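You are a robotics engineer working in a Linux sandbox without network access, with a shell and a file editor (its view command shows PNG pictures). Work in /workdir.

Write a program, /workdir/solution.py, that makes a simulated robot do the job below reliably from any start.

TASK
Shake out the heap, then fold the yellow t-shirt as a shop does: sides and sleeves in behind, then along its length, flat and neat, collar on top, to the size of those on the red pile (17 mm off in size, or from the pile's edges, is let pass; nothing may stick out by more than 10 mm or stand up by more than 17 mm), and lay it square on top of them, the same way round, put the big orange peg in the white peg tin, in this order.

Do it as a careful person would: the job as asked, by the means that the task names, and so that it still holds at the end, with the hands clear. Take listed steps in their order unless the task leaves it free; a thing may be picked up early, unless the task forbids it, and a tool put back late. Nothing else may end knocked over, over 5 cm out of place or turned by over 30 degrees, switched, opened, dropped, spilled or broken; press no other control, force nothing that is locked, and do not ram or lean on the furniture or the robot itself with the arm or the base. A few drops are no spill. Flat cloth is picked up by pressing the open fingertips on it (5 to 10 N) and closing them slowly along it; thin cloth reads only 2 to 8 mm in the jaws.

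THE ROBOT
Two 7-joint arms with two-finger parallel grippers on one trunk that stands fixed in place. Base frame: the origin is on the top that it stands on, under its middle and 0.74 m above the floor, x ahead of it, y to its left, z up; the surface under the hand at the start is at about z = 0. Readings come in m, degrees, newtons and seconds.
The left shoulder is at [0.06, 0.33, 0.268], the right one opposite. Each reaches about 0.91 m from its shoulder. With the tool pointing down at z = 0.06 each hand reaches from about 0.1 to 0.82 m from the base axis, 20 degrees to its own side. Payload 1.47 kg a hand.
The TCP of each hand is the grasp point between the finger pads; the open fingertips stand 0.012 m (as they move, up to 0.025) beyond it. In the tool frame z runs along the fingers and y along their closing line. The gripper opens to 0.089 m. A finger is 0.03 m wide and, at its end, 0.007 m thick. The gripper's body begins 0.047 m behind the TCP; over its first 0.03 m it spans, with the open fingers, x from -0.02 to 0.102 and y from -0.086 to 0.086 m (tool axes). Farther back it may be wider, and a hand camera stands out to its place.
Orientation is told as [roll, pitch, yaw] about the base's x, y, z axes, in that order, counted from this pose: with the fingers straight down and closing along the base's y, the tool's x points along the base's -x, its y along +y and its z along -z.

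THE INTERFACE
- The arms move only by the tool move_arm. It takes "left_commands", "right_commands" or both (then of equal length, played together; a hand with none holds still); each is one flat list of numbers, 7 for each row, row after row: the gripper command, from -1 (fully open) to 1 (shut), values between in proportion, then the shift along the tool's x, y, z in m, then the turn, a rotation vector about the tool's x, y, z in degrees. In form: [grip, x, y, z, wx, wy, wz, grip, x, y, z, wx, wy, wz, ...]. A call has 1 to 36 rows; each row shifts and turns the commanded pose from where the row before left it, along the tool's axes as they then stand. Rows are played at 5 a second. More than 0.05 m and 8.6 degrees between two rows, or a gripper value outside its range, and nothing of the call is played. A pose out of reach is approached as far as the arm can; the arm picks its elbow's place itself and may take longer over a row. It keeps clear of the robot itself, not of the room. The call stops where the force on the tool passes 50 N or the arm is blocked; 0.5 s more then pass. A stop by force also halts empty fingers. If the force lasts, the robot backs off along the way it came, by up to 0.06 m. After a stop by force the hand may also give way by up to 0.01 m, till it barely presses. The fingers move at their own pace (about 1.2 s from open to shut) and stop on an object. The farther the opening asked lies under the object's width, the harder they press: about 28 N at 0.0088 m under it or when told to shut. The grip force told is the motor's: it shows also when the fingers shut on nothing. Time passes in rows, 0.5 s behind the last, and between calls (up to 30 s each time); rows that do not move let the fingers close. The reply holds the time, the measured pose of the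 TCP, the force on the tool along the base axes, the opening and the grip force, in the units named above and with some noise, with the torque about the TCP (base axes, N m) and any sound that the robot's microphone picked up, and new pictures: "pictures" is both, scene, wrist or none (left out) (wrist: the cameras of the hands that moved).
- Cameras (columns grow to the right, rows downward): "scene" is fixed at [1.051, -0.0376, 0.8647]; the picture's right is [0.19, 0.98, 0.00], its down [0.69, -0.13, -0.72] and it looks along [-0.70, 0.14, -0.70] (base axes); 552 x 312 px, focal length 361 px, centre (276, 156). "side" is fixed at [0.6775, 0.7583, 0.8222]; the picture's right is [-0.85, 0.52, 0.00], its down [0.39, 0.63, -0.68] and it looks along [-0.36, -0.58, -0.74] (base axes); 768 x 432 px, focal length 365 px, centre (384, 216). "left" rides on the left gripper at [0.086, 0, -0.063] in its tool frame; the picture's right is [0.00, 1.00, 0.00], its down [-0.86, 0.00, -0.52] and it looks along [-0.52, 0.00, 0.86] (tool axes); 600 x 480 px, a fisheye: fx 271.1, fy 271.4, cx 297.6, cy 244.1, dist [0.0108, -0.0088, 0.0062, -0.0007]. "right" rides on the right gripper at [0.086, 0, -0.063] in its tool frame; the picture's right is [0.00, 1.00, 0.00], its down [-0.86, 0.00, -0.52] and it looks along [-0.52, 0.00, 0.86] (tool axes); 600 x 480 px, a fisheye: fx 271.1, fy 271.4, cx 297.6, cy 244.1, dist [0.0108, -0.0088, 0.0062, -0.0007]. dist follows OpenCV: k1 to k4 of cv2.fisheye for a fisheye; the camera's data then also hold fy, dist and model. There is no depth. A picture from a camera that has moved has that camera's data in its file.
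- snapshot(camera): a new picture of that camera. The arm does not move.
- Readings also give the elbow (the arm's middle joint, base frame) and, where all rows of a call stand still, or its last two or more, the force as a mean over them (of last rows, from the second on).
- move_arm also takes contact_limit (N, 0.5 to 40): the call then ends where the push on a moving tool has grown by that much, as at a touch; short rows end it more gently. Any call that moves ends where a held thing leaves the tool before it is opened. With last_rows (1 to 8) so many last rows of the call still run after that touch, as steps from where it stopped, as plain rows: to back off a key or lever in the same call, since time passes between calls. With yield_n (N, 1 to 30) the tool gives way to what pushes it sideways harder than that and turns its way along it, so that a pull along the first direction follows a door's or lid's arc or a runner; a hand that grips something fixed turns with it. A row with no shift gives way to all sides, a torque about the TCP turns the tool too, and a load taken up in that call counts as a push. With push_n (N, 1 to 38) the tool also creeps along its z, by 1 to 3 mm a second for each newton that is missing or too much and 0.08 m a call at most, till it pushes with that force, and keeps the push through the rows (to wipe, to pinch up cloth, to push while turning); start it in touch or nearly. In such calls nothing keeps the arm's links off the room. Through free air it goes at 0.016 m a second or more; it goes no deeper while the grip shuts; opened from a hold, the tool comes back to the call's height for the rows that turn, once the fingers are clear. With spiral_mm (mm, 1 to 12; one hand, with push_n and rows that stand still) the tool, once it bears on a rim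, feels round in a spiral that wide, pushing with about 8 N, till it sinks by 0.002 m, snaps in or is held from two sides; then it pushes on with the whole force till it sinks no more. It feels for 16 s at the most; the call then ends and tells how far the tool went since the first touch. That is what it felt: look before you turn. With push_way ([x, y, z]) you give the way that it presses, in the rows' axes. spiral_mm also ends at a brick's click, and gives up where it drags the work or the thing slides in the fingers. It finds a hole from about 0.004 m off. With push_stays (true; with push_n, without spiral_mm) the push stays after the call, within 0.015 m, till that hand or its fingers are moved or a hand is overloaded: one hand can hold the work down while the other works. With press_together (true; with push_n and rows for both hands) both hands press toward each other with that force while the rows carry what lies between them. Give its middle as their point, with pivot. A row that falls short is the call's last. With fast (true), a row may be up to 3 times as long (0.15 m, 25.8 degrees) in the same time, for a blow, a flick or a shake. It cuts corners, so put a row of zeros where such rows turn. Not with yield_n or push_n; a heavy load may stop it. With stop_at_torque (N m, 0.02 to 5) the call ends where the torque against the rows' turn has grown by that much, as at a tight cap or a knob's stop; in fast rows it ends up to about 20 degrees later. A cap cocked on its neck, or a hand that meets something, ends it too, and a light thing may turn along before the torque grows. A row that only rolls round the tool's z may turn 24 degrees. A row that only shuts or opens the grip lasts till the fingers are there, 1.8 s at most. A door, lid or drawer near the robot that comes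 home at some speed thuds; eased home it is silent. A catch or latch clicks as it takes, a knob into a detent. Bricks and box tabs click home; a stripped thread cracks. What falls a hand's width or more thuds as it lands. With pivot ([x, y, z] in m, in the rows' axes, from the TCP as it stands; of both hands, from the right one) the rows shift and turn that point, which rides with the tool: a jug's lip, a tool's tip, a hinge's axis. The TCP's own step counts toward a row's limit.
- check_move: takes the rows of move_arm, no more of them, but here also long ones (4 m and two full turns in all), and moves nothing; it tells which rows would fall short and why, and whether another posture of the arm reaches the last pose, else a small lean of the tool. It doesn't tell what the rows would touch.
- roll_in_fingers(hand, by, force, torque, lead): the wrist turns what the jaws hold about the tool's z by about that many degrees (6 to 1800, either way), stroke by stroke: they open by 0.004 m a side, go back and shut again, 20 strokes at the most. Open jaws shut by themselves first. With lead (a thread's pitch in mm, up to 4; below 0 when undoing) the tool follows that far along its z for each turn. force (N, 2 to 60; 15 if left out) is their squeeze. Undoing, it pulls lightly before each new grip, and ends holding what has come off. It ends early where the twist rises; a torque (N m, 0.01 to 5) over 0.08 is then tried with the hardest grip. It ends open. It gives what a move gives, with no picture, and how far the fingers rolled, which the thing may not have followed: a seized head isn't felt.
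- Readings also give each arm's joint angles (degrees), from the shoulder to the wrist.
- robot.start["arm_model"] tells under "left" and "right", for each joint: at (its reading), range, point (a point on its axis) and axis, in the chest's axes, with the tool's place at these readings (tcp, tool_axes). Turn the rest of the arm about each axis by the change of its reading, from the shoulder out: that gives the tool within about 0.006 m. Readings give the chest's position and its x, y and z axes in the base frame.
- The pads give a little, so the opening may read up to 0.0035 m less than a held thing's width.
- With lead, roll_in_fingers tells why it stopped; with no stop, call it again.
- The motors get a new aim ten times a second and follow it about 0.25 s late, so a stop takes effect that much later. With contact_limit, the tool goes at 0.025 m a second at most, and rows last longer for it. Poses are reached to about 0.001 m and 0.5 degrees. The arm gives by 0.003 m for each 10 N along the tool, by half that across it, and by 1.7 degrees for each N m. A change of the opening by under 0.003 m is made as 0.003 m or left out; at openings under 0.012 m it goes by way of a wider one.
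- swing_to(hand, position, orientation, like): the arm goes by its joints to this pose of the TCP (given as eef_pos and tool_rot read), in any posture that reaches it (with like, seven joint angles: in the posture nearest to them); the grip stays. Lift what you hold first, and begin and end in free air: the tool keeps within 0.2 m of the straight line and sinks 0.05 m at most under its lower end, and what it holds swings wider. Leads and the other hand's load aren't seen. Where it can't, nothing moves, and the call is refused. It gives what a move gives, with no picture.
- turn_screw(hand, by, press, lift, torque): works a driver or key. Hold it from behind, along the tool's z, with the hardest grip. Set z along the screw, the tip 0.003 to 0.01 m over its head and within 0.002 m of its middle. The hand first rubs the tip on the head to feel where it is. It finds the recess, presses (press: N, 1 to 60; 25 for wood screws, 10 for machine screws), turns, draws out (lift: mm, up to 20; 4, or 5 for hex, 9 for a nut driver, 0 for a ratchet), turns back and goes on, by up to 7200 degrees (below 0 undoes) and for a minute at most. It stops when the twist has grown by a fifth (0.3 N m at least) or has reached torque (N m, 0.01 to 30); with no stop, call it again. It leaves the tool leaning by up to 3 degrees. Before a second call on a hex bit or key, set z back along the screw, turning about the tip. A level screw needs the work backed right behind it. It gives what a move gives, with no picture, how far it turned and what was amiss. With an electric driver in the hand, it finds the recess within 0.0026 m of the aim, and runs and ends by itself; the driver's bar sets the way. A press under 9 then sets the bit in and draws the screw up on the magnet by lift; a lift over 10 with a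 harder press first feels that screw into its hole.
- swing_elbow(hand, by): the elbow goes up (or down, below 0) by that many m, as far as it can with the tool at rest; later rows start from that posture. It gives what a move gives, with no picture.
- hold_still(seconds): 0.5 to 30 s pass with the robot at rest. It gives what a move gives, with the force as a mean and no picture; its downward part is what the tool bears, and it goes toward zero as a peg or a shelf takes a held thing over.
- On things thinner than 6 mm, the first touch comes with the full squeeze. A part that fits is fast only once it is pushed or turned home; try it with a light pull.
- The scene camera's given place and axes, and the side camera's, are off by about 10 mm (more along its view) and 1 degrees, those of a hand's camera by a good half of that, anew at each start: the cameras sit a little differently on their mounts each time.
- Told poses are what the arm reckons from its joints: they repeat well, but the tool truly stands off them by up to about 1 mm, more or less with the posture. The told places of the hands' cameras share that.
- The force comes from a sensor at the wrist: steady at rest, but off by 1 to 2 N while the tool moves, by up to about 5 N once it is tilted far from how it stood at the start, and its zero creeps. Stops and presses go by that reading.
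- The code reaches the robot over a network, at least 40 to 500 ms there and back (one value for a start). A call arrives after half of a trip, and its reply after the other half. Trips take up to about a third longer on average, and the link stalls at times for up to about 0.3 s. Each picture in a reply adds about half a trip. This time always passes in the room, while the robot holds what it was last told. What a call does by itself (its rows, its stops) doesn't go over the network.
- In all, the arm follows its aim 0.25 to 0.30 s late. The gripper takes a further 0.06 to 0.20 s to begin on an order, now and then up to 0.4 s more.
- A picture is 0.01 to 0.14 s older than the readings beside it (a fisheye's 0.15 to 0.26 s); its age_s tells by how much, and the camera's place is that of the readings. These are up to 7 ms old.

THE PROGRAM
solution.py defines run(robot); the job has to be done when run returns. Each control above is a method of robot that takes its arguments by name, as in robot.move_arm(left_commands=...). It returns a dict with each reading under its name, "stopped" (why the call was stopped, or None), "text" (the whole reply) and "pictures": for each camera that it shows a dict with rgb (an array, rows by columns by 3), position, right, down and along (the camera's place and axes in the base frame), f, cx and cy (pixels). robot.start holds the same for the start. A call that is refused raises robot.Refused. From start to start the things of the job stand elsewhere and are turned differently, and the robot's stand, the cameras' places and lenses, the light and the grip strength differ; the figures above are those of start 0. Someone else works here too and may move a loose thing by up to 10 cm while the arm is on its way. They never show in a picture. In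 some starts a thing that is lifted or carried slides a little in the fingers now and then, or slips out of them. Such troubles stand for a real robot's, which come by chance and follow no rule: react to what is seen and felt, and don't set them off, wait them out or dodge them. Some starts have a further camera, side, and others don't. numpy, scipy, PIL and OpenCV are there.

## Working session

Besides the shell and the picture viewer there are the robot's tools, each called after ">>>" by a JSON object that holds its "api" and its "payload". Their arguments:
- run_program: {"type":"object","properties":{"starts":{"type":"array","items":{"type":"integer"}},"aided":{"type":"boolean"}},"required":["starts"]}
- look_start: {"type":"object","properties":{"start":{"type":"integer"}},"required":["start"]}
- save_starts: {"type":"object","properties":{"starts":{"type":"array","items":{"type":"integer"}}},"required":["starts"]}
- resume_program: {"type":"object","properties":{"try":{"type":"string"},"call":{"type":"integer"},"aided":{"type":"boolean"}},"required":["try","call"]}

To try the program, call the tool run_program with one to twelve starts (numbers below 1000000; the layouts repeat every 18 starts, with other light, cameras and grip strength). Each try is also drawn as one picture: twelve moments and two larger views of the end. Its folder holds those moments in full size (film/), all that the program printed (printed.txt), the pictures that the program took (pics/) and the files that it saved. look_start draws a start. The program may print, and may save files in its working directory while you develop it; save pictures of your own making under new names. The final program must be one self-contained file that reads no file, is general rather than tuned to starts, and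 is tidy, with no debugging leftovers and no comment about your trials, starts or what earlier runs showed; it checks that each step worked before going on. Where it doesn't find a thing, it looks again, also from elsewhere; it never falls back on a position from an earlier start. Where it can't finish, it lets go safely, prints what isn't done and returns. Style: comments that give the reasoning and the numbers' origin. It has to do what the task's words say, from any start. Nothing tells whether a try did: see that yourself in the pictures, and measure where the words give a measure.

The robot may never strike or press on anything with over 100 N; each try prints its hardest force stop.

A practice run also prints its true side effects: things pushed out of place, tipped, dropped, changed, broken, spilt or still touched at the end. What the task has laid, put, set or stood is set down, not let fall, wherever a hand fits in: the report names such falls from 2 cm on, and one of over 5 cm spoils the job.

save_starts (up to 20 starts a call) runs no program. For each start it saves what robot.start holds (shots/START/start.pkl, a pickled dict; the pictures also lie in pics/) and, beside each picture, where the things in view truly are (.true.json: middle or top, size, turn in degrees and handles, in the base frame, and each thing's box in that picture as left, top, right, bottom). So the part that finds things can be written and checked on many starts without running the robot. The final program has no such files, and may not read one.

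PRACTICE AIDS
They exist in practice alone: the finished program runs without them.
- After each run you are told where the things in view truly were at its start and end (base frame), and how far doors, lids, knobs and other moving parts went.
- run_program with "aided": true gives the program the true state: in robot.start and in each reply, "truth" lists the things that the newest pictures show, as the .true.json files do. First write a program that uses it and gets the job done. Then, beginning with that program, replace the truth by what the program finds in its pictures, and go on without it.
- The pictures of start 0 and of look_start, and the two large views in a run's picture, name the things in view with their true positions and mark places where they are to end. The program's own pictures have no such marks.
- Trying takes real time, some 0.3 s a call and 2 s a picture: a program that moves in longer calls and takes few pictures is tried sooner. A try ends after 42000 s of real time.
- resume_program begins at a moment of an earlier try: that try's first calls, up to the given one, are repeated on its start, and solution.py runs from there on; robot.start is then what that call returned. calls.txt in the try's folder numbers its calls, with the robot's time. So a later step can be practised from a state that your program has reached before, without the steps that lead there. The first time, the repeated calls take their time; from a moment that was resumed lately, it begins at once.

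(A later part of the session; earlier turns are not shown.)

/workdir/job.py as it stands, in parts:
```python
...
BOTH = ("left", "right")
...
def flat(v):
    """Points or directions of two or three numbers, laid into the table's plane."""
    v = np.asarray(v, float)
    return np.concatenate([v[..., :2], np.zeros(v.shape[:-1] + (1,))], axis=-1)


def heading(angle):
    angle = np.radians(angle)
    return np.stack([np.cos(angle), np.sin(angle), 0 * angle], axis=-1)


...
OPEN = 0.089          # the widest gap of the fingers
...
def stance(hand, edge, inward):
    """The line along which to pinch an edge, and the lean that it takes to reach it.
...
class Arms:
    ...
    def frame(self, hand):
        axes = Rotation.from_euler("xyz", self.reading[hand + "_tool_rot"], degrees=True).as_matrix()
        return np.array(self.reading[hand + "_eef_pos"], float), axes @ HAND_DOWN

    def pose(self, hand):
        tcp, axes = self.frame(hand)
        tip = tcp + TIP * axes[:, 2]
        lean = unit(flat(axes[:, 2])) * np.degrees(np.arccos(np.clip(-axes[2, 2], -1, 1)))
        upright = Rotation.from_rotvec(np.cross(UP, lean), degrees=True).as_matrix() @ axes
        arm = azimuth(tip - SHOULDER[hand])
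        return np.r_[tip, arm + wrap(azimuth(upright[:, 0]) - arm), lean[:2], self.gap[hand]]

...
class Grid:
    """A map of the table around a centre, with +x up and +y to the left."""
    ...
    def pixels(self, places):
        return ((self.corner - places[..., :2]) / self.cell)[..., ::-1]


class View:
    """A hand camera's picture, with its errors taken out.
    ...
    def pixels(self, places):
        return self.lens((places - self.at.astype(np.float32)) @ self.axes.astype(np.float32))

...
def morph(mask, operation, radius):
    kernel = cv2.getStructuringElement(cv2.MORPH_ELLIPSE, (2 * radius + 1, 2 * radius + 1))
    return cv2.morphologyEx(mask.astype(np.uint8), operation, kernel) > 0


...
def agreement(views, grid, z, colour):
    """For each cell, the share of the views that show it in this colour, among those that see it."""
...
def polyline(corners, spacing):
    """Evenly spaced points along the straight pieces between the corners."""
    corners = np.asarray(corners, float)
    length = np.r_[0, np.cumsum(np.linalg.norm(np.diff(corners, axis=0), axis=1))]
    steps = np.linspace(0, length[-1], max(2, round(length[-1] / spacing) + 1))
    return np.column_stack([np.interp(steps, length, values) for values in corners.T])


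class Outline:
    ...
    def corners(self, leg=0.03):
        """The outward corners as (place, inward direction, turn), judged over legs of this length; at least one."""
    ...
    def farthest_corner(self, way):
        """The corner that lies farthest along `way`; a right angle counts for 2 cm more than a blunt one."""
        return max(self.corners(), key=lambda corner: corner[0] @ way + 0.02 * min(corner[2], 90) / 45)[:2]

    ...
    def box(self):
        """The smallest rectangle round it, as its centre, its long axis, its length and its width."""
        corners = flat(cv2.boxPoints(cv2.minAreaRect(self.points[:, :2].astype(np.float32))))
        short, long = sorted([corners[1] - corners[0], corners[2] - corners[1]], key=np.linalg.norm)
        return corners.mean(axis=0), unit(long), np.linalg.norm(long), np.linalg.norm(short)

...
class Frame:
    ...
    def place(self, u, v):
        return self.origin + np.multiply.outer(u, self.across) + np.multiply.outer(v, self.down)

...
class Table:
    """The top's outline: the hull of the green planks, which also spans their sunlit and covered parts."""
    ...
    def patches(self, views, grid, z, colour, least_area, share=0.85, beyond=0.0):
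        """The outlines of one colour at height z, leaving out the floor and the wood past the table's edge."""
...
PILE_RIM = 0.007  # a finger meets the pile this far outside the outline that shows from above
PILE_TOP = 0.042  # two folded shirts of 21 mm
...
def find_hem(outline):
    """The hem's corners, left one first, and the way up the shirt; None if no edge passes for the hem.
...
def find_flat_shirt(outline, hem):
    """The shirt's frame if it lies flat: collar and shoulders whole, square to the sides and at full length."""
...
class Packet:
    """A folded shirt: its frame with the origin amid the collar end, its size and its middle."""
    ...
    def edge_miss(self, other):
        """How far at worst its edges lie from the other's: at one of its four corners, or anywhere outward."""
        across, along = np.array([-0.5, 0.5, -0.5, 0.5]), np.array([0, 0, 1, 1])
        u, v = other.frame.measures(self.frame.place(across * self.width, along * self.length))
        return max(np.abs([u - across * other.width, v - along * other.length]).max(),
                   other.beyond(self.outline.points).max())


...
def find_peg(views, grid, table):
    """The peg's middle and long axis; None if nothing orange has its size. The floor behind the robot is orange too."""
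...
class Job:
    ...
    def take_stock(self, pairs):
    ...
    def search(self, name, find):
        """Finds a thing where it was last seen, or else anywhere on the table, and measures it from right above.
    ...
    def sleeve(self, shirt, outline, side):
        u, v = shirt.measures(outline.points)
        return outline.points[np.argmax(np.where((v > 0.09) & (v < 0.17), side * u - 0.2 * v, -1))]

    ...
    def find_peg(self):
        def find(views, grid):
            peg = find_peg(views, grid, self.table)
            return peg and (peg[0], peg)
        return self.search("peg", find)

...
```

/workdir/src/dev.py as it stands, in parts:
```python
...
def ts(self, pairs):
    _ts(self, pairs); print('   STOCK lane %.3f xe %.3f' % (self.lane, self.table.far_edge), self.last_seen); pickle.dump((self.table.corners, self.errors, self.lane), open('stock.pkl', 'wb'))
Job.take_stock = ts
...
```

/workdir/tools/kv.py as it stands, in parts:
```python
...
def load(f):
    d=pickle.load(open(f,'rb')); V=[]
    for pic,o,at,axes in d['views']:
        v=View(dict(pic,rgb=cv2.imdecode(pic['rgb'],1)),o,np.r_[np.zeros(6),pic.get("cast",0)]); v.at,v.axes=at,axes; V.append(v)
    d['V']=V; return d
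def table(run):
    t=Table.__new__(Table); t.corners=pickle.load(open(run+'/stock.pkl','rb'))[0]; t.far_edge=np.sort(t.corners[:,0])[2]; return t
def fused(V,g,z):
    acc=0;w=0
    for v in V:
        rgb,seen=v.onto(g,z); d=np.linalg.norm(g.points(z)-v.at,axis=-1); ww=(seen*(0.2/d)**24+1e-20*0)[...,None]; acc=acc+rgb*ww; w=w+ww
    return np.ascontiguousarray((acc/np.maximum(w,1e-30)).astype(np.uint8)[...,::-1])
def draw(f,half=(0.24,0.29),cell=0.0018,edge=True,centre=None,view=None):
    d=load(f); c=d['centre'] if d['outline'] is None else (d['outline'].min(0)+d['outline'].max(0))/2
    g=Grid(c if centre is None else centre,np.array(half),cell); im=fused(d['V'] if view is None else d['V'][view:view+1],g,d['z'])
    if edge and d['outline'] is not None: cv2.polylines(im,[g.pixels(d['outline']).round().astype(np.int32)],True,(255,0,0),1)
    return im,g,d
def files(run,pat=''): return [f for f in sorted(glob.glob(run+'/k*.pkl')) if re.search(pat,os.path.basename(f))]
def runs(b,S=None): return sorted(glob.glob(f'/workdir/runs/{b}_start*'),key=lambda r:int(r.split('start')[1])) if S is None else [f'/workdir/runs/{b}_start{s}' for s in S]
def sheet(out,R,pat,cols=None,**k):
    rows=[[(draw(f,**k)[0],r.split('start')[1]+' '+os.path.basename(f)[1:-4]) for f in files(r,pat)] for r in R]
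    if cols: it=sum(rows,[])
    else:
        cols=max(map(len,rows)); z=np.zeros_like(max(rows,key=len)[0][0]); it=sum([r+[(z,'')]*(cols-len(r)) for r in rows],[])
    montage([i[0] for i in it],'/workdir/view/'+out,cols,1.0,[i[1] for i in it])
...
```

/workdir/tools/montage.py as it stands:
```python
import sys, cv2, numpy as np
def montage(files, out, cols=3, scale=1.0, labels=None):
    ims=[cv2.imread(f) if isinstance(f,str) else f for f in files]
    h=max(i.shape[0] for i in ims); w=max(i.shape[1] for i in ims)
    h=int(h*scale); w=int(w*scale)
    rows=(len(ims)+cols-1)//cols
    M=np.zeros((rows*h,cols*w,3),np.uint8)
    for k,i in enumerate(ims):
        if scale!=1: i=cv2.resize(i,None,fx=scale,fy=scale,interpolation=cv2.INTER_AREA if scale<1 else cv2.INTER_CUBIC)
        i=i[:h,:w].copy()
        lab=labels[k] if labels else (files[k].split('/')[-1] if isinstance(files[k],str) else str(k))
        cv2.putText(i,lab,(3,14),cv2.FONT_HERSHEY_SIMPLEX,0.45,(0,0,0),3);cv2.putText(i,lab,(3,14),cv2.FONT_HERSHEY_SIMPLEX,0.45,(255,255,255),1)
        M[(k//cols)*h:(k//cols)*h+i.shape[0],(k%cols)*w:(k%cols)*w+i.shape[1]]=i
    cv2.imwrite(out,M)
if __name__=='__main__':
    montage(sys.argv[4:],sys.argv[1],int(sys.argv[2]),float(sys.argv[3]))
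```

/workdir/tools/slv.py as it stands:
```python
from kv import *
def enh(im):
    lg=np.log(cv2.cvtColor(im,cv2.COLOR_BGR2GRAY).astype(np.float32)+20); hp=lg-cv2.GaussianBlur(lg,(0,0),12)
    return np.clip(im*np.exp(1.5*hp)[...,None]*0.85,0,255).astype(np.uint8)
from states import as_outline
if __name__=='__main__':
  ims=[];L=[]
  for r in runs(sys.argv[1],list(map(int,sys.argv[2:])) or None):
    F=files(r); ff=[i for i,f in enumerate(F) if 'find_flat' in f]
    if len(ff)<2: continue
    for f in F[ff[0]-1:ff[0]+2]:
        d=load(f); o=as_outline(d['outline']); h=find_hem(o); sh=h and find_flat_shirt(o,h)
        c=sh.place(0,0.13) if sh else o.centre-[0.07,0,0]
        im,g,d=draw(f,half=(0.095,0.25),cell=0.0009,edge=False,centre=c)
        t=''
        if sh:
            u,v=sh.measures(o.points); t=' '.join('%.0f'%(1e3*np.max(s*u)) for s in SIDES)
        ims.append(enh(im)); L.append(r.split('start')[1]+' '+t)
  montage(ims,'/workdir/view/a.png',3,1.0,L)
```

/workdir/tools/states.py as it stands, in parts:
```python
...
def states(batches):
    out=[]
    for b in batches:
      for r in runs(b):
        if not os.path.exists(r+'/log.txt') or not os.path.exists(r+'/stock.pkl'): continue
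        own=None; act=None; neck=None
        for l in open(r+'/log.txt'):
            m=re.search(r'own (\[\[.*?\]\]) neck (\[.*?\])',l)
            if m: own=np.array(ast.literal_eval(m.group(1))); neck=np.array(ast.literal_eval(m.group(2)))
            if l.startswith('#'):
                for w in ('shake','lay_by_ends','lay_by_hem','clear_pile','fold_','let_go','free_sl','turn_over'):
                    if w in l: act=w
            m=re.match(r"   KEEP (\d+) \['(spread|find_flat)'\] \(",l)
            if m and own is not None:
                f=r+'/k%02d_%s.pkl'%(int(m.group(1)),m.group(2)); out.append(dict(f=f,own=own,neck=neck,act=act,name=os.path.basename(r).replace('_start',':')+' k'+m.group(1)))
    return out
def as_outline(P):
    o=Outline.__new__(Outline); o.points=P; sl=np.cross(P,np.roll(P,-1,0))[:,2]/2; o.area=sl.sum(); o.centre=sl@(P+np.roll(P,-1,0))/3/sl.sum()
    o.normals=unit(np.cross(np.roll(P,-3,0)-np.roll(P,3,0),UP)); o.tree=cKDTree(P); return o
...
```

```bash
cd /workdir; cat > tools/pure.py <<'E'
"""pure.py batch [starts]: rebuild kNN pkl + stock.pkl from the pics of a run without dev logging"""
from kv import *
import json, job
def pic(f):
    d=json.load(open(f[:-4]+'.json')); d['rgb']=cv2.imread(f)[...,::-1].copy(); return d
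for r in runs(sys.argv[1],list(map(int,sys.argv[2:])) or None):
    F=sorted(f for f in glob.glob(r+'/pics/*.png') if re.search(r'\d+_(left|right).png',f) and '/000_' not in f)
    it=[(int(os.path.basename(f)[:3]),'left' if 'left' in os.path.basename(f) else 'right',f) for f in F]
    j=Job.__new__(Job); j.errors={h:np.zeros(7) for h in BOTH}; j.last_seen={}
    j.take_stock([[View(pic(it[2*k+i][2]),OPEN,np.zeros(7)) for i in (0,1)] for k in range(5)])
    pickle.dump((j.table.corners,j.errors,j.lane),open(r+'/stock.pkl','wb'))
    it=it[10:]; k=0; K=0
    for f in glob.glob(r+'/k*.pkl'): os.remove(f)
    while k<len(it):
        grp=it[k:k+2] if k+1<len(it) and it[k+1][0]-it[k][0]<=1 else it[k:k+1]; k+=len(grp)
        V=[View(pic(f),OPEN,j.errors[h]) for _,h,f in grp]
        c=np.mean([v.at+v.axes[:,2]*(v.at[2]/-v.axes[2,2]) for v in V],axis=0)
        if len(V)==2 and grp[0][1]!=grp[1][1]: c=flat((V[0].at+V[1].at)/2)
        g=Grid(c,np.array([.36,.42]),.0015); tag='v'; z=0.004; o=None
        near=lambda O:[x for x in O if np.linalg.norm(flat(x.centre-c))<.16]
        Y=near(j.table.patches(V,g,0.004,yellow,.008,beyond=-.004)); R=near(j.table.patches(V,g,PILE_TOP-.005,red,.008,beyond=.01))
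        if R and not Y: tag,z,o='red',PILE_TOP-.005,R[0]
        else:
            Y2=near(j.table.patches(V,g,PILE_TOP+.012,yellow,.008,beyond=.01))
            if Y2 and Y2[0].area<.06 and (not Y or Y2[0].area>Y[0].area*0.93) and 'pile' in j.last_seen and j.last_seen.get('folded'): pass
            if Y:
                o=Y[0]; tag='shirt'
                _,_,l,w=o.box()
                if l<.31 and w<.27 and o.area>.033:
                    # height by best agreement of the two views
                    sc=[]
                    for zz in (.012,PILE_TOP+.012):
                        a=agreement(V,Grid(o.centre,.2,.002),zz,yellow); sc.append((a>.85).sum()/max((a>.1).sum(),1))
                    z=(.012,PILE_TOP+.012)[int(np.argmax(sc))]; tag='packet' if z<.02 else 'laid'
                    o=near(j.table.patches(V,g,z,yellow,.008,beyond=.01))[0]
        K+=1
        pickle.dump(dict(tag=tag,n=grp[0][0],z=z,views=[(dict(v.picture,rgb=cv2.imencode('.jpg',v.rgb,[1,96])[1]),v.opening,v.at,v.axes) for v in V],centre=c[:2],outline=None if o is None else o.points),open(r+'/k%02d_%s.pkl'%(K,tag),'wb'))
    print(r.split('start')[1],'lane %.3f'%j.lane,' '.join(os.path.basename(f)[4:-4][:3] for f in files(r)),flush=True)
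E
cd tools; (python3 pure.py 027 300 301 302 305 306 308 > /tmp/a.txt 2>&1 &) ; python3 pure.py 027 309 311 312 314 316 317; sleep 8; cat /tmp/a.txt
```

```text
309 lane 0.065 red shi shi shi shi shi shi shi shi pac red red pac pac pac lai lai pac pac v v v v v
311 lane 0.000 red shi shi shi shi shi shi shi shi shi pac red red pac lai lai lai pac pac v v v v v v
312 lane 0.115 red shi shi shi shi shi shi red shi shi shi shi shi shi shi shi shi pac red red pac lai lai pac v v v v v
314 lane -0.045 red shi shi shi shi shi shi shi shi pac red red red pac pac lai pac pac v v v v v
316 lane 0.105 red shi shi shi shi shi shi shi shi pac red red red pac lai pac pac lai pac pac v v v v v
317 lane -0.095 red shi shi shi shi shi shi shi shi shi pac red red red pac lai lai pac pac v v v v v v
300 lane -0.165 red shi shi shi shi shi shi shi shi shi pac red red red red red pac lai lai lai lai lai v v v v v v v
301 lane -0.155 red shi shi shi shi shi shi shi shi shi pac red red red pac pac lai lai lai pac pac lai v v v v v
302 lane 0.100 red shi shi shi shi shi shi shi shi shi pac red red red pac lai lai lai lai lai v v v v v v
305 lane 0.145 red shi shi shi shi shi shi shi shi pac red red pac lai lai pac pac lai v v v v v
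306 lane 0.005 red shi shi shi shi shi shi shi shi pac red red red pac lai lai lai pac pac pac pac v v v v v
308 lane 0.050 red shi shi shi shi shi shi shi shi pac red red red red pac lai lai lai pac pac v v v v v v v v v v v
```

```bash
cd /workdir/tools; python3 - <<'E'
s=open('pure.py').read()
a=s.index("                    # height by"); b=s.index("                    o=near(j.table.patches(V,g,z,yellow,.008,beyond=.01))[0]")
s=s[:a]+"                    z=PILE_TOP+.012 if hist[-2:]==['red','packet'] or hist[-1]=='laid' else .012; tag='packet' if z<.02 else 'laid'\n"+s[b:]
s=s.replace("k=0; K=0","k=0; K=0; hist=[]").replace("        K+=1\n","        K+=1; hist.append(tag)\n")
open('pure.py','w').write(s)
E
(python3 pure.py 027 300 301 302 305 306 308 > /tmp/a.txt 2>&1 &) ; python3 pure.py 027 309 311 312 314 316 317; sleep 8; cat /tmp/a.txt
cat > fin.py <<'E'
"""fin.py batch [starts]: every laid view with outline, measured against the pile as last seen"""
from kv import *
from slv import enh
from states import as_outline
ims=[];L=[]
for r in runs(sys.argv[1],list(map(int,sys.argv[2:])) or None):
    F=files(r); la=[f for f in F if 'laid' in f]
    if not la: continue
    red_=[f for f in F[:F.index(la[0])] if 'red' in f][-1]; P=Packet(as_outline(load(red_)['outline']),rim=PILE_RIM)
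    row=[]
    for f in la:
        d=load(f); o=as_outline(d['outline'])
        try: k=Packet(o,P.frame.down)
        except Setback: continue
        still=np.linalg.norm(k.pose.origin-P.pose.origin)<.035
        print(r.split('start')[1],os.path.basename(f)[1:3],'size %.0f x %.0f ext %.0f x %.0f out %.1f'%(k.width*1e3,k.length*1e3,*(k.extent*1e3),k.sticks_out*1e3),('edge %.1f (pile %.0f x %.0f)'%(k.edge_miss(P)*1e3,P.width*1e3,P.length*1e3)) if still else '')
        im,g,_=draw(f,half=(.145,.125),cell=.001,edge=False); im=enh(im)
        cv2.polylines(im,[g.pixels(d['outline']).round().astype(np.int32)],True,(255,0,0),1)
        if still: cv2.polylines(im,[g.pixels(P.pose.place(np.array([-1,1,1,-1])*.0945,np.array([-1,-1,1,1])*.1145)).round().astype(np.int32)],True,(0,0,255),1)
        row.append((im,r.split('start')[1]+' '+os.path.basename(f)[1:3],still))
    st=[x for x in row if x[2]]
    for x in ([st[0],st[-1]] if st else [])+[row[-1]]: ims.append(x[0]); L.append(x[1])
montage(ims,'/workdir/view/a.png',6,1.0,L)
E
python3 fin.py 027 300 301 302 305 306 308
```

```text
309 lane 0.065 red shi shi shi shi shi shi shi shi pac red red pac lai lai lai lai lai lai v v v v v
311 lane 0.000 red shi shi shi shi shi shi shi shi shi pac red red pac lai lai lai lai lai v v v v v v
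312 lane 0.115 red shi shi shi shi shi shi red shi shi shi shi shi shi shi shi shi pac red red pac lai lai lai v v v v v
314 lane -0.045 red shi shi shi shi shi shi shi shi pac red red red pac lai lai lai lai v v v v v
316 lane 0.105 red shi shi shi shi shi shi shi shi pac red red red pac lai lai lai lai lai lai v v v v v
317 lane -0.095 red shi shi shi shi shi shi shi shi shi pac red red red pac lai lai lai lai v v v v v v
300 lane -0.165 red shi shi shi shi shi shi shi shi shi pac red red red red red pac lai lai lai lai lai v v v v v v v
301 lane -0.155 red shi shi shi shi shi shi shi shi shi pac red red red pac lai lai lai lai lai lai lai v v v v v
302 lane 0.100 red shi shi shi shi shi shi shi shi shi pac red red red pac lai lai lai lai lai v v v v v v
305 lane 0.145 red shi shi shi shi shi shi shi shi pac red red pac lai lai lai lai lai v v v v v
306 lane 0.005 red shi shi shi shi shi shi shi shi pac red red red pac lai lai lai lai lai lai lai v v v v v
308 lane 0.050 red shi shi shi shi shi shi shi shi pac red red red red pac lai lai lai lai lai v v v v v v v v v v v
300 18 size 188 x 236 ext 202 x 235 out 8.5 edge 11.2 (pile 190 x 229)
300 19 size 188 x 236 ext 198 x 235 out 7.1 edge 11.2 (pile 190 x 229)
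300 20 size 187 x 235 ext 195 x 235 out 5.2 edge 11.1 (pile 190 x 229)
300 21 size 188 x 235 ext 196 x 234 out 5.5 edge 11.1 (pile 190 x 229)
300 22 size 186 x 231 ext 194 x 230 out 5.2 
301 16 size 166 x 200 ext 169 x 199 out 2.9 
301 17 size 185 x 227 ext 197 x 228 out 7.6 edge 9.0 (pile 189 x 230)
301 18 size 182 x 229 ext 193 x 229 out 6.5 edge 5.9 (pile 189 x 230)
301 19 size 182 x 229 ext 192 x 229 out 6.2 edge 6.0 (pile 189 x 230)
301 20 size 186 x 227 ext 198 x 226 out 7.1 
301 21 size 187 x 229 ext 197 x 228 out 6.1 
301 22 size 183 x 229 ext 194 x 230 out 7.0 
302 16 size 183 x 232 ext 192 x 231 out 6.2 edge 8.8 (pile 188 x 226)
302 17 size 183 x 232 ext 185 x 230 out 2.3 edge 7.8 (pile 188 x 226)
302 18 size 183 x 232 ext 187 x 231 out 3.3 edge 7.4 (pile 188 x 226)
302 19 size 181 x 232 ext 187 x 231 out 4.0 
302 20 size 181 x 230 ext 186 x 230 out 4.0 
305 14 size 174 x 227 ext 186 x 227 out 7.7 edge 8.4 (pile 187 x 228)
305 15 size 175 x 227 ext 187 x 227 out 8.2 edge 8.1 (pile 187 x 228)
305 16 size 175 x 228 ext 186 x 228 out 7.5 edge 8.4 (pile 187 x 228)
305 17 size 181 x 229 ext 188 x 230 out 5.8 edge 7.5 (pile 187 x 228)
305 18 size 178 x 230 ext 192 x 229 out 8.7 
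306 15 size 194 x 225 ext 202 x 224 out 6.1 edge 10.9 (pile 190 x 227)
306 16 size 192 x 224 ext 194 x 223 out 3.3 edge 3.7 (pile 190 x 227)
306 17 size 192 x 224 ext 194 x 223 out 3.0 edge 3.2 (pile 190 x 227)
306 18 size 196 x 223 ext 199 x 222 out 3.0 
306 19 size 195 x 225 ext 199 x 224 out 3.1 
306 20 size 196 x 224 ext 199 x 223 out 3.0 
306 21 size 156 x 411 ext 297 x 453 out 73.4 
308 16 size 181 x 226 ext 190 x 229 out 7.4 edge 9.9 (pile 188 x 225)
308 17 size 180 x 226 ext 185 x 230 out 5.5 edge 11.3 (pile 188 x 225)
308 18 size 180 x 226 ext 188 x 229 out 6.8 edge 11.4 (pile 188 x 225)
308 19 size 180 x 226 ext 198 x 227 out 11.7 
308 20 size 179 x 228 ext 186 x 230 out 5.9 
```

View /workdir/view/a.png

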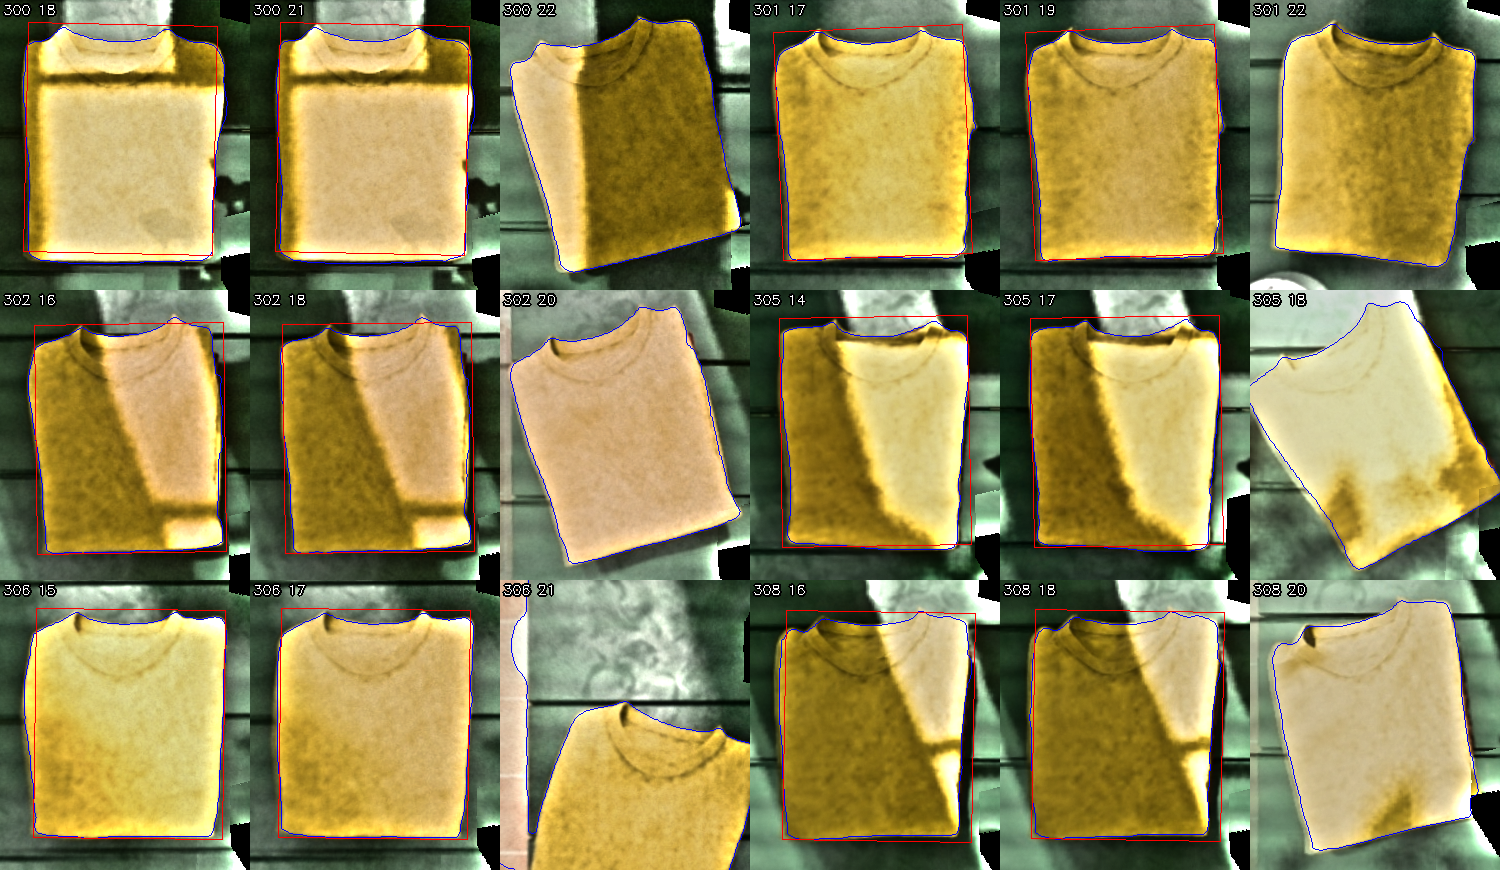

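```bash
cd /workdir/tools; python3 fin.py 027 309 311 312 314 316 317
```

```text
309 14 size 179 x 232 ext 192 x 231 out 7.9 edge 6.4 (pile 188 x 228)
309 15 size 182 x 232 ext 193 x 233 out 6.7 edge 6.9 (pile 188 x 228)
309 16 size 177 x 231 ext 187 x 230 out 6.3 edge 7.8 (pile 188 x 228)
309 17 size 178 x 230 ext 187 x 229 out 6.9 edge 8.2 (pile 188 x 228)
309 18 size 180 x 230 ext 187 x 230 out 4.3 
309 19 size 181 x 231 ext 186 x 232 out 4.4 
311 15 size 190 x 230 ext 201 x 230 out 7.0 edge 11.6 (pile 189 x 228)
311 16 size 189 x 230 ext 198 x 230 out 5.5 edge 7.7 (pile 189 x 228)
311 17 size 190 x 229 ext 198 x 231 out 5.1 edge 7.4 (pile 189 x 228)
311 18 size 190 x 230 ext 199 x 229 out 5.8 
311 19 size 238 x 349 ext 248 x 352 out 6.6 
312 22 size 188 x 228 ext 191 x 228 out 3.0 edge 4.2 (pile 189 x 227)
312 23 size 188 x 228 ext 191 x 227 out 3.0 edge 3.2 (pile 189 x 227)
312 24 size 188 x 228 ext 190 x 227 out 2.5 
314 15 size 183 x 230 ext 189 x 229 out 4.3 edge 10.0 (pile 187 x 228)
314 16 size 182 x 231 ext 186 x 230 out 3.2 edge 9.8 (pile 187 x 228)
314 17 size 185 x 232 ext 191 x 232 out 4.4 edge 6.4 (pile 187 x 228)
314 18 size 184 x 229 ext 189 x 228 out 3.9 
316 15 size 183 x 227 ext 194 x 226 out 8.3 edge 6.2 (pile 188 x 228)
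316 16 size 184 x 229 ext 196 x 228 out 8.8 edge 5.0 (pile 188 x 228)
316 17 size 187 x 228 ext 193 x 228 out 4.2 edge 5.5 (pile 188 x 228)
316 18 size 183 x 228 ext 193 x 227 out 8.3 edge 5.5 (pile 188 x 228)
316 19 size 182 x 228 ext 195 x 228 out 9.8 
316 20 size 184 x 229 ext 194 x 230 out 8.1 
317 16 size 186 x 231 ext 194 x 230 out 5.5 edge 5.5 (pile 187 x 226)
317 17 size 185 x 232 ext 196 x 231 out 6.9 edge 6.2 (pile 187 x 226)
317 18 size 187 x 233 ext 197 x 232 out 6.3 
317 19 size 188 x 235 ext 196 x 234 out 5.4 
```

View /workdir/view/a.png

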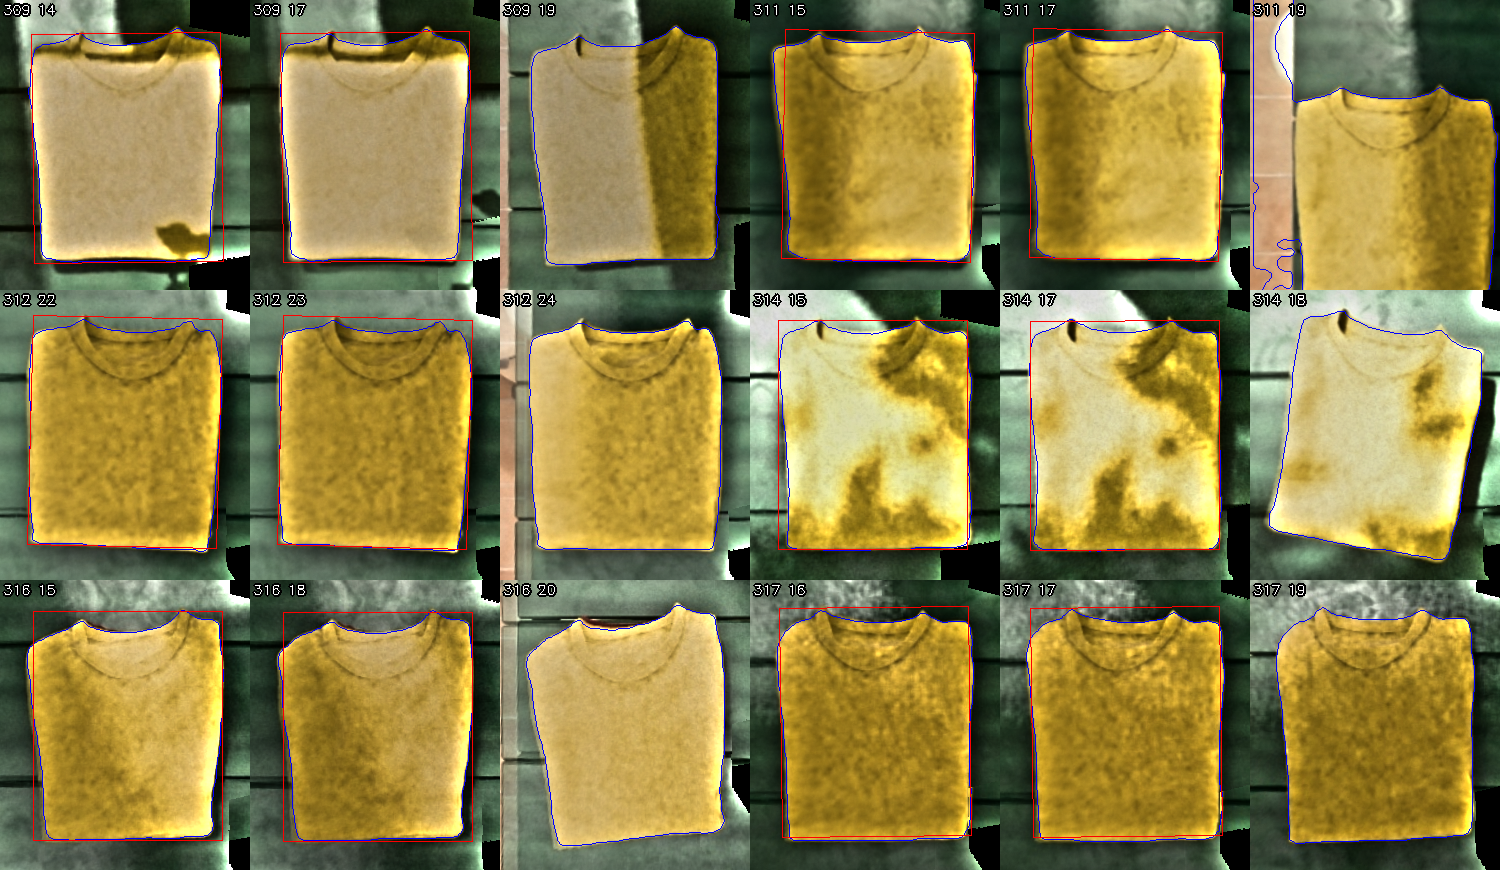

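```bash
cd /workdir/tools; cat > tb.py <<'E'
from kv import *
import json
def pic(f):
    d=json.load(open(f[:-4]+'.json')); d['rgb']=cv2.imread(f)[...,::-1].copy(); return d
def survey(r):
    F=sorted(f for f in glob.glob(r+'/pics/*.png') if re.search(r'\d+_(left|right).png',f) and '/000_' not in f)[:10]
    c,err,lane=pickle.load(open(r+'/stock.pkl','rb'))
    return [View(pic(f),OPEN,err['left' if 'left' in os.path.basename(f) else 'right']) for f in F]
if __name__=='__main__':
  ims=[];L=[]
  for r in runs(sys.argv[1],list(map(int,sys.argv[2:])) or None):
    V=survey(r); t=Table(V); g=Grid([0.4, 0.0], np.array([0.55, 1.1]), 0.004)
    im=fused(V,g,0.0); a=agreement(V,g,0.0,green)>0.6
    planks=morph(morph(a,cv2.MORPH_CLOSE,3),cv2.MORPH_OPEN,2)
    cs,_=cv2.findContours(planks.astype(np.uint8),cv2.RETR_EXTERNAL,cv2.CHAIN_APPROX_NONE); cv2.drawContours(im,cs,-1,(255,0,0),1)
    cv2.polylines(im,[g.pixels(t.corners).round().astype(np.int32)],True,(0,0,255),1)
    print(r.split('start')[1],np.sort(t.corners[:,0]),np.sort(t.corners[:,1]))
    ims.append(im); L.append(r.split('start')[1])
  montage(ims,'/workdir/view/a.png',3,1.0,L)
E
python3 tb.py 027; python3 - <<'E'
from kv import *
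sheet('b.png',runs('027',[312]),'k0[5-9]|k1[0-1]',cols=4,half=(0.27,0.33),cell=0.0018)
E
```

```text
300 [-0.146 -0.146  0.682  0.682] [-0.82  -0.82   0.388  0.388]
301 [-0.106 -0.106  0.682  0.682] [-0.828 -0.828  0.388  0.388]
302 [-0.146 -0.146  0.634  0.634] [-0.476 -0.476  0.732  0.732]
305 [-0.108 -0.106  0.684  0.686] [-0.429 -0.427  0.784  0.785]
306 [-0.107 -0.102  0.681  0.686] [-0.529 -0.526  0.682  0.685]
308 [-0.146 -0.146  0.638  0.638] [-0.528 -0.528  0.684  0.684]
309 [-0.096 -0.096  0.738  0.738] [-0.48  -0.48   0.736  0.736]
311 [-0.054 -0.054  0.734  0.734] [-0.676 -0.676  0.536  0.536]
312 [-0.054 -0.054  0.731  0.731] [-0.428 -0.428  0.784  0.784]
314 [-0.054 -0.054  0.734  0.734] [-0.676 -0.676  0.536  0.536]
316 [-0.146 -0.146  0.582  0.582] [-0.424 -0.424  0.784  0.784]
317 [-0.05  -0.05   0.734  0.734] [-0.776 -0.776  0.436  0.436]
```

View /workdir/view/a.png

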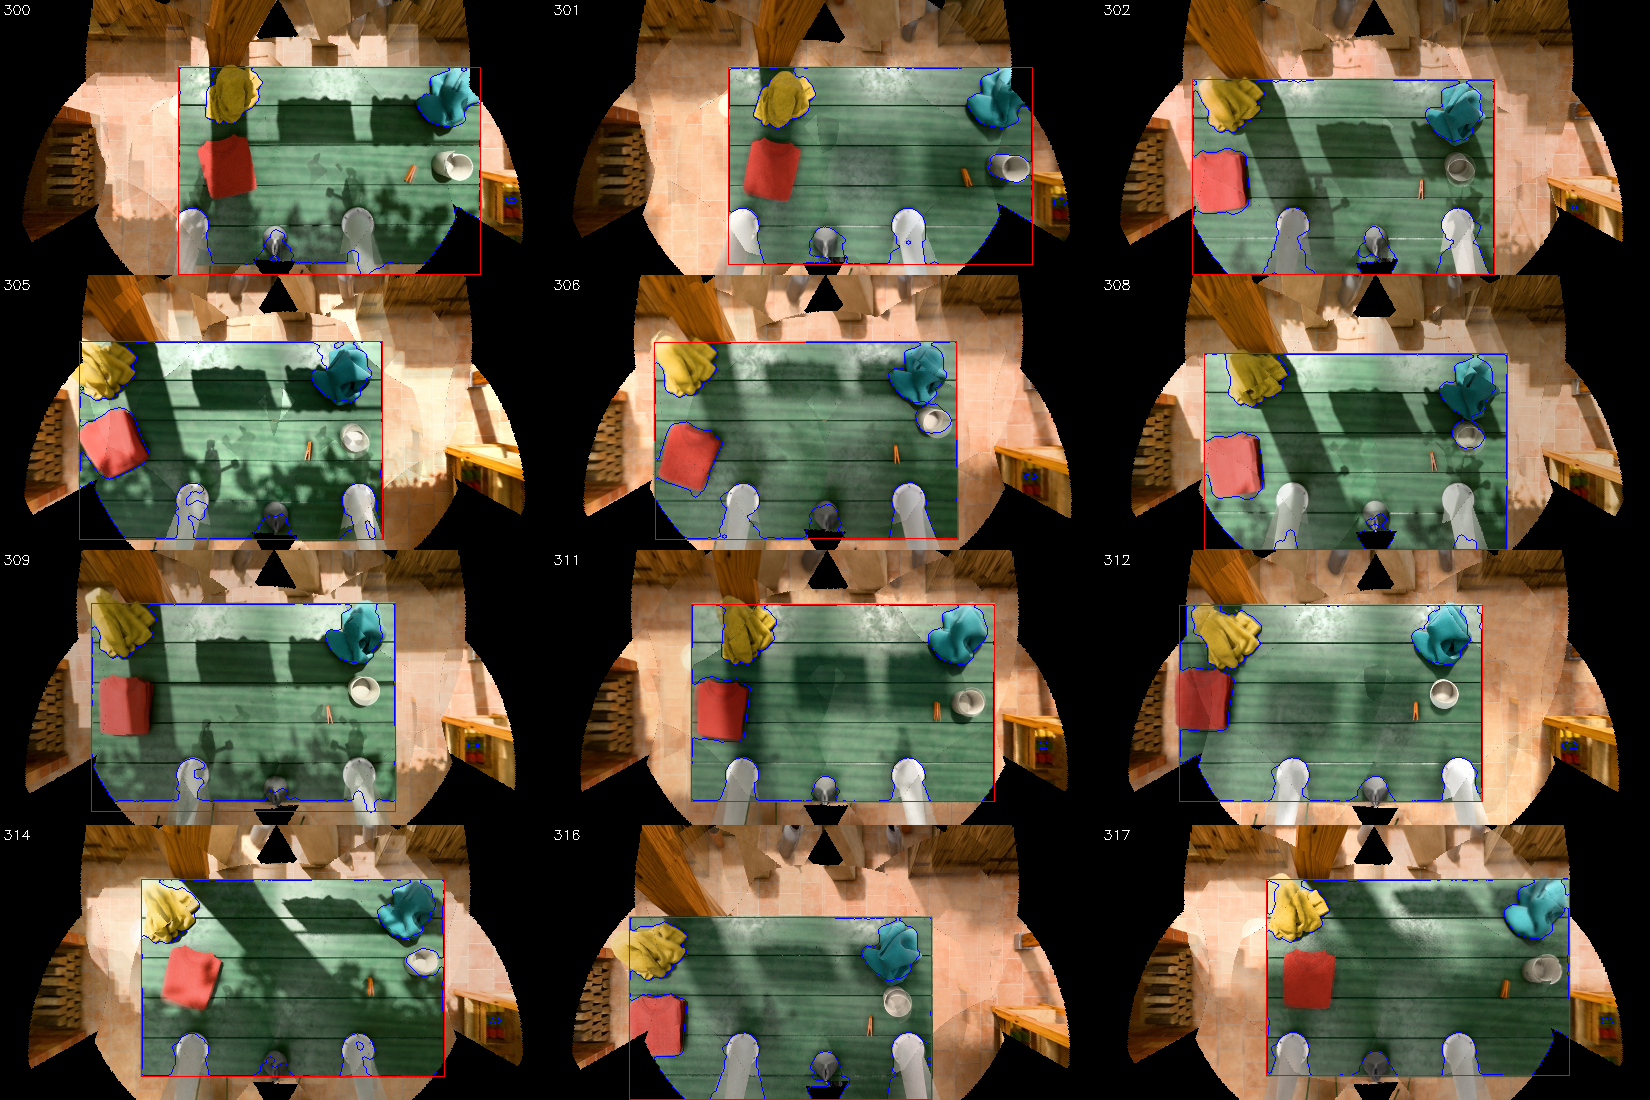

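View /workdir/view/b.png

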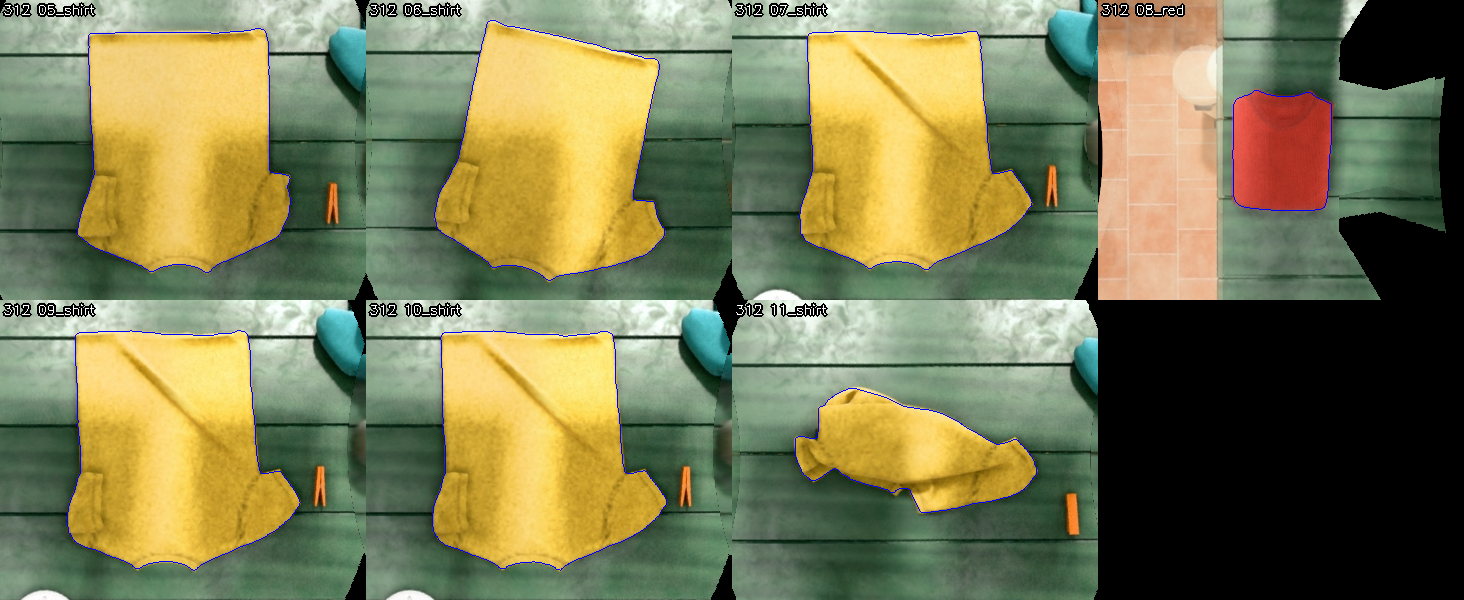

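```bash
cd /workdir; ls exp; cat exp/stereo.py; cat tools/hs.py; cd tools; python3 - <<'E'
from kv import *
from states import as_outline
r='/workdir/runs/027_start312'
for n in ('k07','k09','k10'):
    d=load(files(r,n)[0]); o=as_outline(d['outline']); h=find_hem(o); sh=h and find_flat_shirt(o,h)
    j=Job.__new__(Job)
    print(n,d['n'], 'sleeve',sh and j.sleeve(sh,o,-1), sh and sh.across, 'corner',o.farthest_corner(heading(-110)),o.farthest_corner(heading(-135)))
    g=Grid([.3,-.16],.15,.001); print('  peg',find_peg(d['V'],g,table(r)))
    if sh: print(stance('right',j.sleeve(sh,o,-1),sh.across))
E
```

```text
dry.py
e005.py
e011.py
e013.py
e014.py
e015.py
e016.py
e017.py
e018.py
e019.py
e020.py
e021.py
e022.py
e023.py
e024.py
reach.py
stereo.py
def say(*a): print(*a, file=sys.stderr); print('SAY', *a)
def stereo(j, tag, spot, z):
    move = j.alone('left'); spot = flat(spot) + UP * (0.2 + z)
    views = j.look(move.to(spot - [0.03, 0.04, 0], 90, 25 * LEFTWARD, OPEN)) + j.look(move.by([0.06, 0, 0]))
    keep('st_' + tag, views, Grid(spot, 0.2, 0.001), z)
def after(name, hook):
    f = getattr(Job, name)
    def w(j, *a, **k):
        r = f(j, *a, **k); hook(j, r, *a); return r
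    setattr(Job, name, w)
def size(p): return '%.3f x %.3f out %.3f' % (p.width, p.length, p.sticks_out)
def h_len(j, p, *a): say('folded', size(p), 't', int(j.arms.reading['clock'])); stereo(j, 'packet', p.pose.origin, 0.02)
def h_carry(j, p, old, floor, pile):
    stereo(j, 'stack', p.pose.origin, 0.06)
    say('laid', size(p), 'edge %.3f' % p.edge_miss(pile), np.round(pile.pose.measures(p.pose.origin), 3), '%.1f' % wrap(azimuth(p.frame.down) - azimuth(pile.frame.down)), 'top', _TRUTH.get('Y', {}).get('top_z'))
after('fold_length', h_len); after('carry', h_carry)
_lg = Job.let_go
def lg(j):
    e = sys.exc_info()[1]
    if e: say('SETBACK', traceback.extract_tb(e.__traceback__)[1].name, str(e)[:90]); traceback.print_exc(file=sys.stdout)
    _lg(j)
Job.let_go = lg
_in = Job.insist
def ins(j, good, flaw):
    if not good: say('FLAW', flaw)
    _in(j, good, flaw)
Job.insist = ins
"""hs.py batch tags starts : pictures and height maps of the stereo looks"""
from hm import *
b=sys.argv[1]; tags=sys.argv[2].split(','); S=list(map(int,sys.argv[3:])) or None; ims=[];L=[]
for r in runs(b,S):
    for t in tags:
        F=files(r,'st_'+t)
        if not F: continue
        fl=0 if t in('strip','packet') else .042
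        im,c,h,q=show(F[-1],fl,half=(0.225,0.19) if t=='strip' else (0.15,0.127),cell=0.0015 if t=='strip' else .001)
        m=morph(yellow(*hsv(im[...,::-1].copy())),cv2.MORPH_ERODE,12)&(q>.3); hh=ndimage.median_filter(h,7)[m]-fl
        n=int(load(F[-1])['n']); top=[l for l in open(r+'/log.txt').read().split('#%d '%(n+1))[0].split('\n') if 'Y corners' in l]
        top=float(top[-1].split('top')[1].split()[0])-fl if top else 0
        ims+=[im,c]; L+=[r.split('start')[1]+' '+t,'med %.0f p99 %.0f true %.0f'%(np.median(hh)*1e3,np.percentile(hh,99)*1e3,top*1e3)]
montage(ims,'/workdir/view/a.png',6,1.0,L)
k07 91 sleeve [ 0.278 -0.129  0.   ] [-0.016  1.     0.   ] corner (array([ 0.278, -0.129,  0.   ]), array([0.098, 0.995, 0.   ])) (array([ 0.278, -0.129,  0.   ]), array([0.098, 0.995, 0.   ]))
  peg (array([ 0.312, -0.164,  0.   ]), array([ 0.999, -0.033,  0.   ]))
(array([-0.016,  1.   ,  0.   ]), array([-0., -0.,  0.]))
k09 104 sleeve [ 0.279 -0.13   0.   ] [-0.015  1.     0.   ] corner (array([ 0.279, -0.13 ,  0.   ]), array([0.082, 0.997, 0.   ])) (array([ 0.279, -0.13 ,  0.   ]), array([0.082, 0.997, 0.   ]))
  peg (array([ 0.311, -0.163,  0.   ]), array([ 1.   , -0.014,  0.   ]))
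(array([-0.015,  1.   ,  0.   ]), array([-0., -0.,  0.]))
k10 114 sleeve [ 0.28  -0.132  0.   ] [-0.015  1.     0.   ] corner (array([ 0.28 , -0.132,  0.   ]), array([0.051, 0.999, 0.   ])) (array([ 0.28 , -0.132,  0.   ]), array([0.051, 0.999, 0.   ]))
  peg (array([ 0.311, -0.163,  0.   ]), array([1., 0., 0.]))
(array([-0.015,  1.   ,  0.   ]), array([-0., -0.,  0.]))
```

```bash
cd /workdir/tools; cat > gap.py <<'E'
from kv import *
from states import as_outline
for b in sys.argv[1:]:
  for r in runs(b):
    if not os.path.exists(r+'/stock.pkl'): continue
    lane=pickle.load(open(r+'/stock.pkl','rb'))[2]
    if lane<0.003: continue
    out=[]
    for f in files(r,'flat|shirt|spread'):
        d=load(f)
        if d['outline'] is None: continue
        o=as_outline(d['outline']); h=find_hem(o); sh=h and find_flat_shirt(o,h)
        if not sh: continue
        tip=Job.sleeve(None,sh,o,-1); p=find_peg(d['V'],Grid(tip,.15,.001),table(r))
        if p is None: continue
        seg=polyline([p[0]-.034*p[1],p[0]+.034*p[1]],.003)
        fing=polyline([tip+[-.0145,-.019,0],tip+[.0145,-.019,0]],.003)
        out.append('%.0f/%.0f(c%+.0f)'%((tip[1]-p[0][1]-.011)*1e3,(cKDTree(seg).query(fing)[0].min()-.011)*1e3,(sh.place(0,.12)[1]-lane)*1e3))
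    print(b,r.split('start')[1],int(r.split('start')[1])%18,'lane %.3f'%lane,' '.join(out),flush=True)
E
python3 gap.py 027 026 025 024
```

```text
027 302 14 lane 0.100 65/81(c-14) 32/44(c-18)
027 305 17 lane 0.145 104/86(c+4)
027 306 0 lane 0.005 78/55(c-4) 42/23(c+5)
027 308 2 lane 0.050 67/55(c-5) 32/31(c-2)
027 309 3 lane 0.065 71/48(c-7) 32/13(c+3)
027 312 6 lane 0.115 64/45(c-3) 23/4(c-0) 22/4(c-1) 21/2(c-1) 70/51(c-1) 108/99(c+87) 9/-8(c-7)
027 316 10 lane 0.105 63/57(c-2) 18/24(c-14)
026 112 4 lane 0.005 83/61(c-5)
026 200 2 lane 0.050 70/63(c-6)
026 201 3 lane 0.070 62/40(c+0) 123/104(c+92)
026 208 10 lane 0.105 54/70(c-5)
026 212 14 lane 0.095 
026 215 17 lane 0.145 67/53(c-11) 101/81(c+75)
```

```bash
cd /workdir/tools; python3 - <<'E'
from kv import *
ims=[]
for s,n in ((311,'k19'),(306,'k21')):
    r='/workdir/runs/027_start%d'%s; f=files(r,n)[0]; d=load(f); print([v.at for v in d['V']],d['centre'],d['z'], d['outline'].min(0),d['outline'].max(0))
    for k in (0,1):
        im,g,_=draw(f,half=(.25,.2),cell=.0012,view=k); cv2.polylines(im,[g.pixels(table(r).corners).round().astype(np.int32)],True,(0,0,255),1); ims.append(im)
montage(ims,'/workdir/view/a.png',4)
E
```

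```text
[array([0.353, 0.338, 0.335])] [0.357 0.331] 0.054000000000000006 [0.209 0.302 0.   ] [0.557 0.547 0.   ]Traceback (most recent call last):
  File "<stdin>", line 6, in <module>
  File "/workdir/tools/kv.py", line 21, in draw
    g=Grid(c if centre is None else centre,np.array(half),cell); im=fused(d['V'] if view is None else d['V'][view:view+1],g,d['z'])
                                                                    ~~~~~^^^^^^^^^^^^^^^^^^^^^^^^^^^^^^^^^^^^^^^^^^^^^^^^^^^^^^^^^^
  File "/workdir/tools/kv.py", line 18, in fused
    return np.ascontiguousarray((acc/np.maximum(w,1e-30)).astype(np.uint8)[...,::-1])
                                ~~~~~~~~~~~~~~~~~~~~~~~~~~~~~~~~~~~~~~~~~~^^^^^^^^^^
IndexError: invalid index to scalar variable.
```

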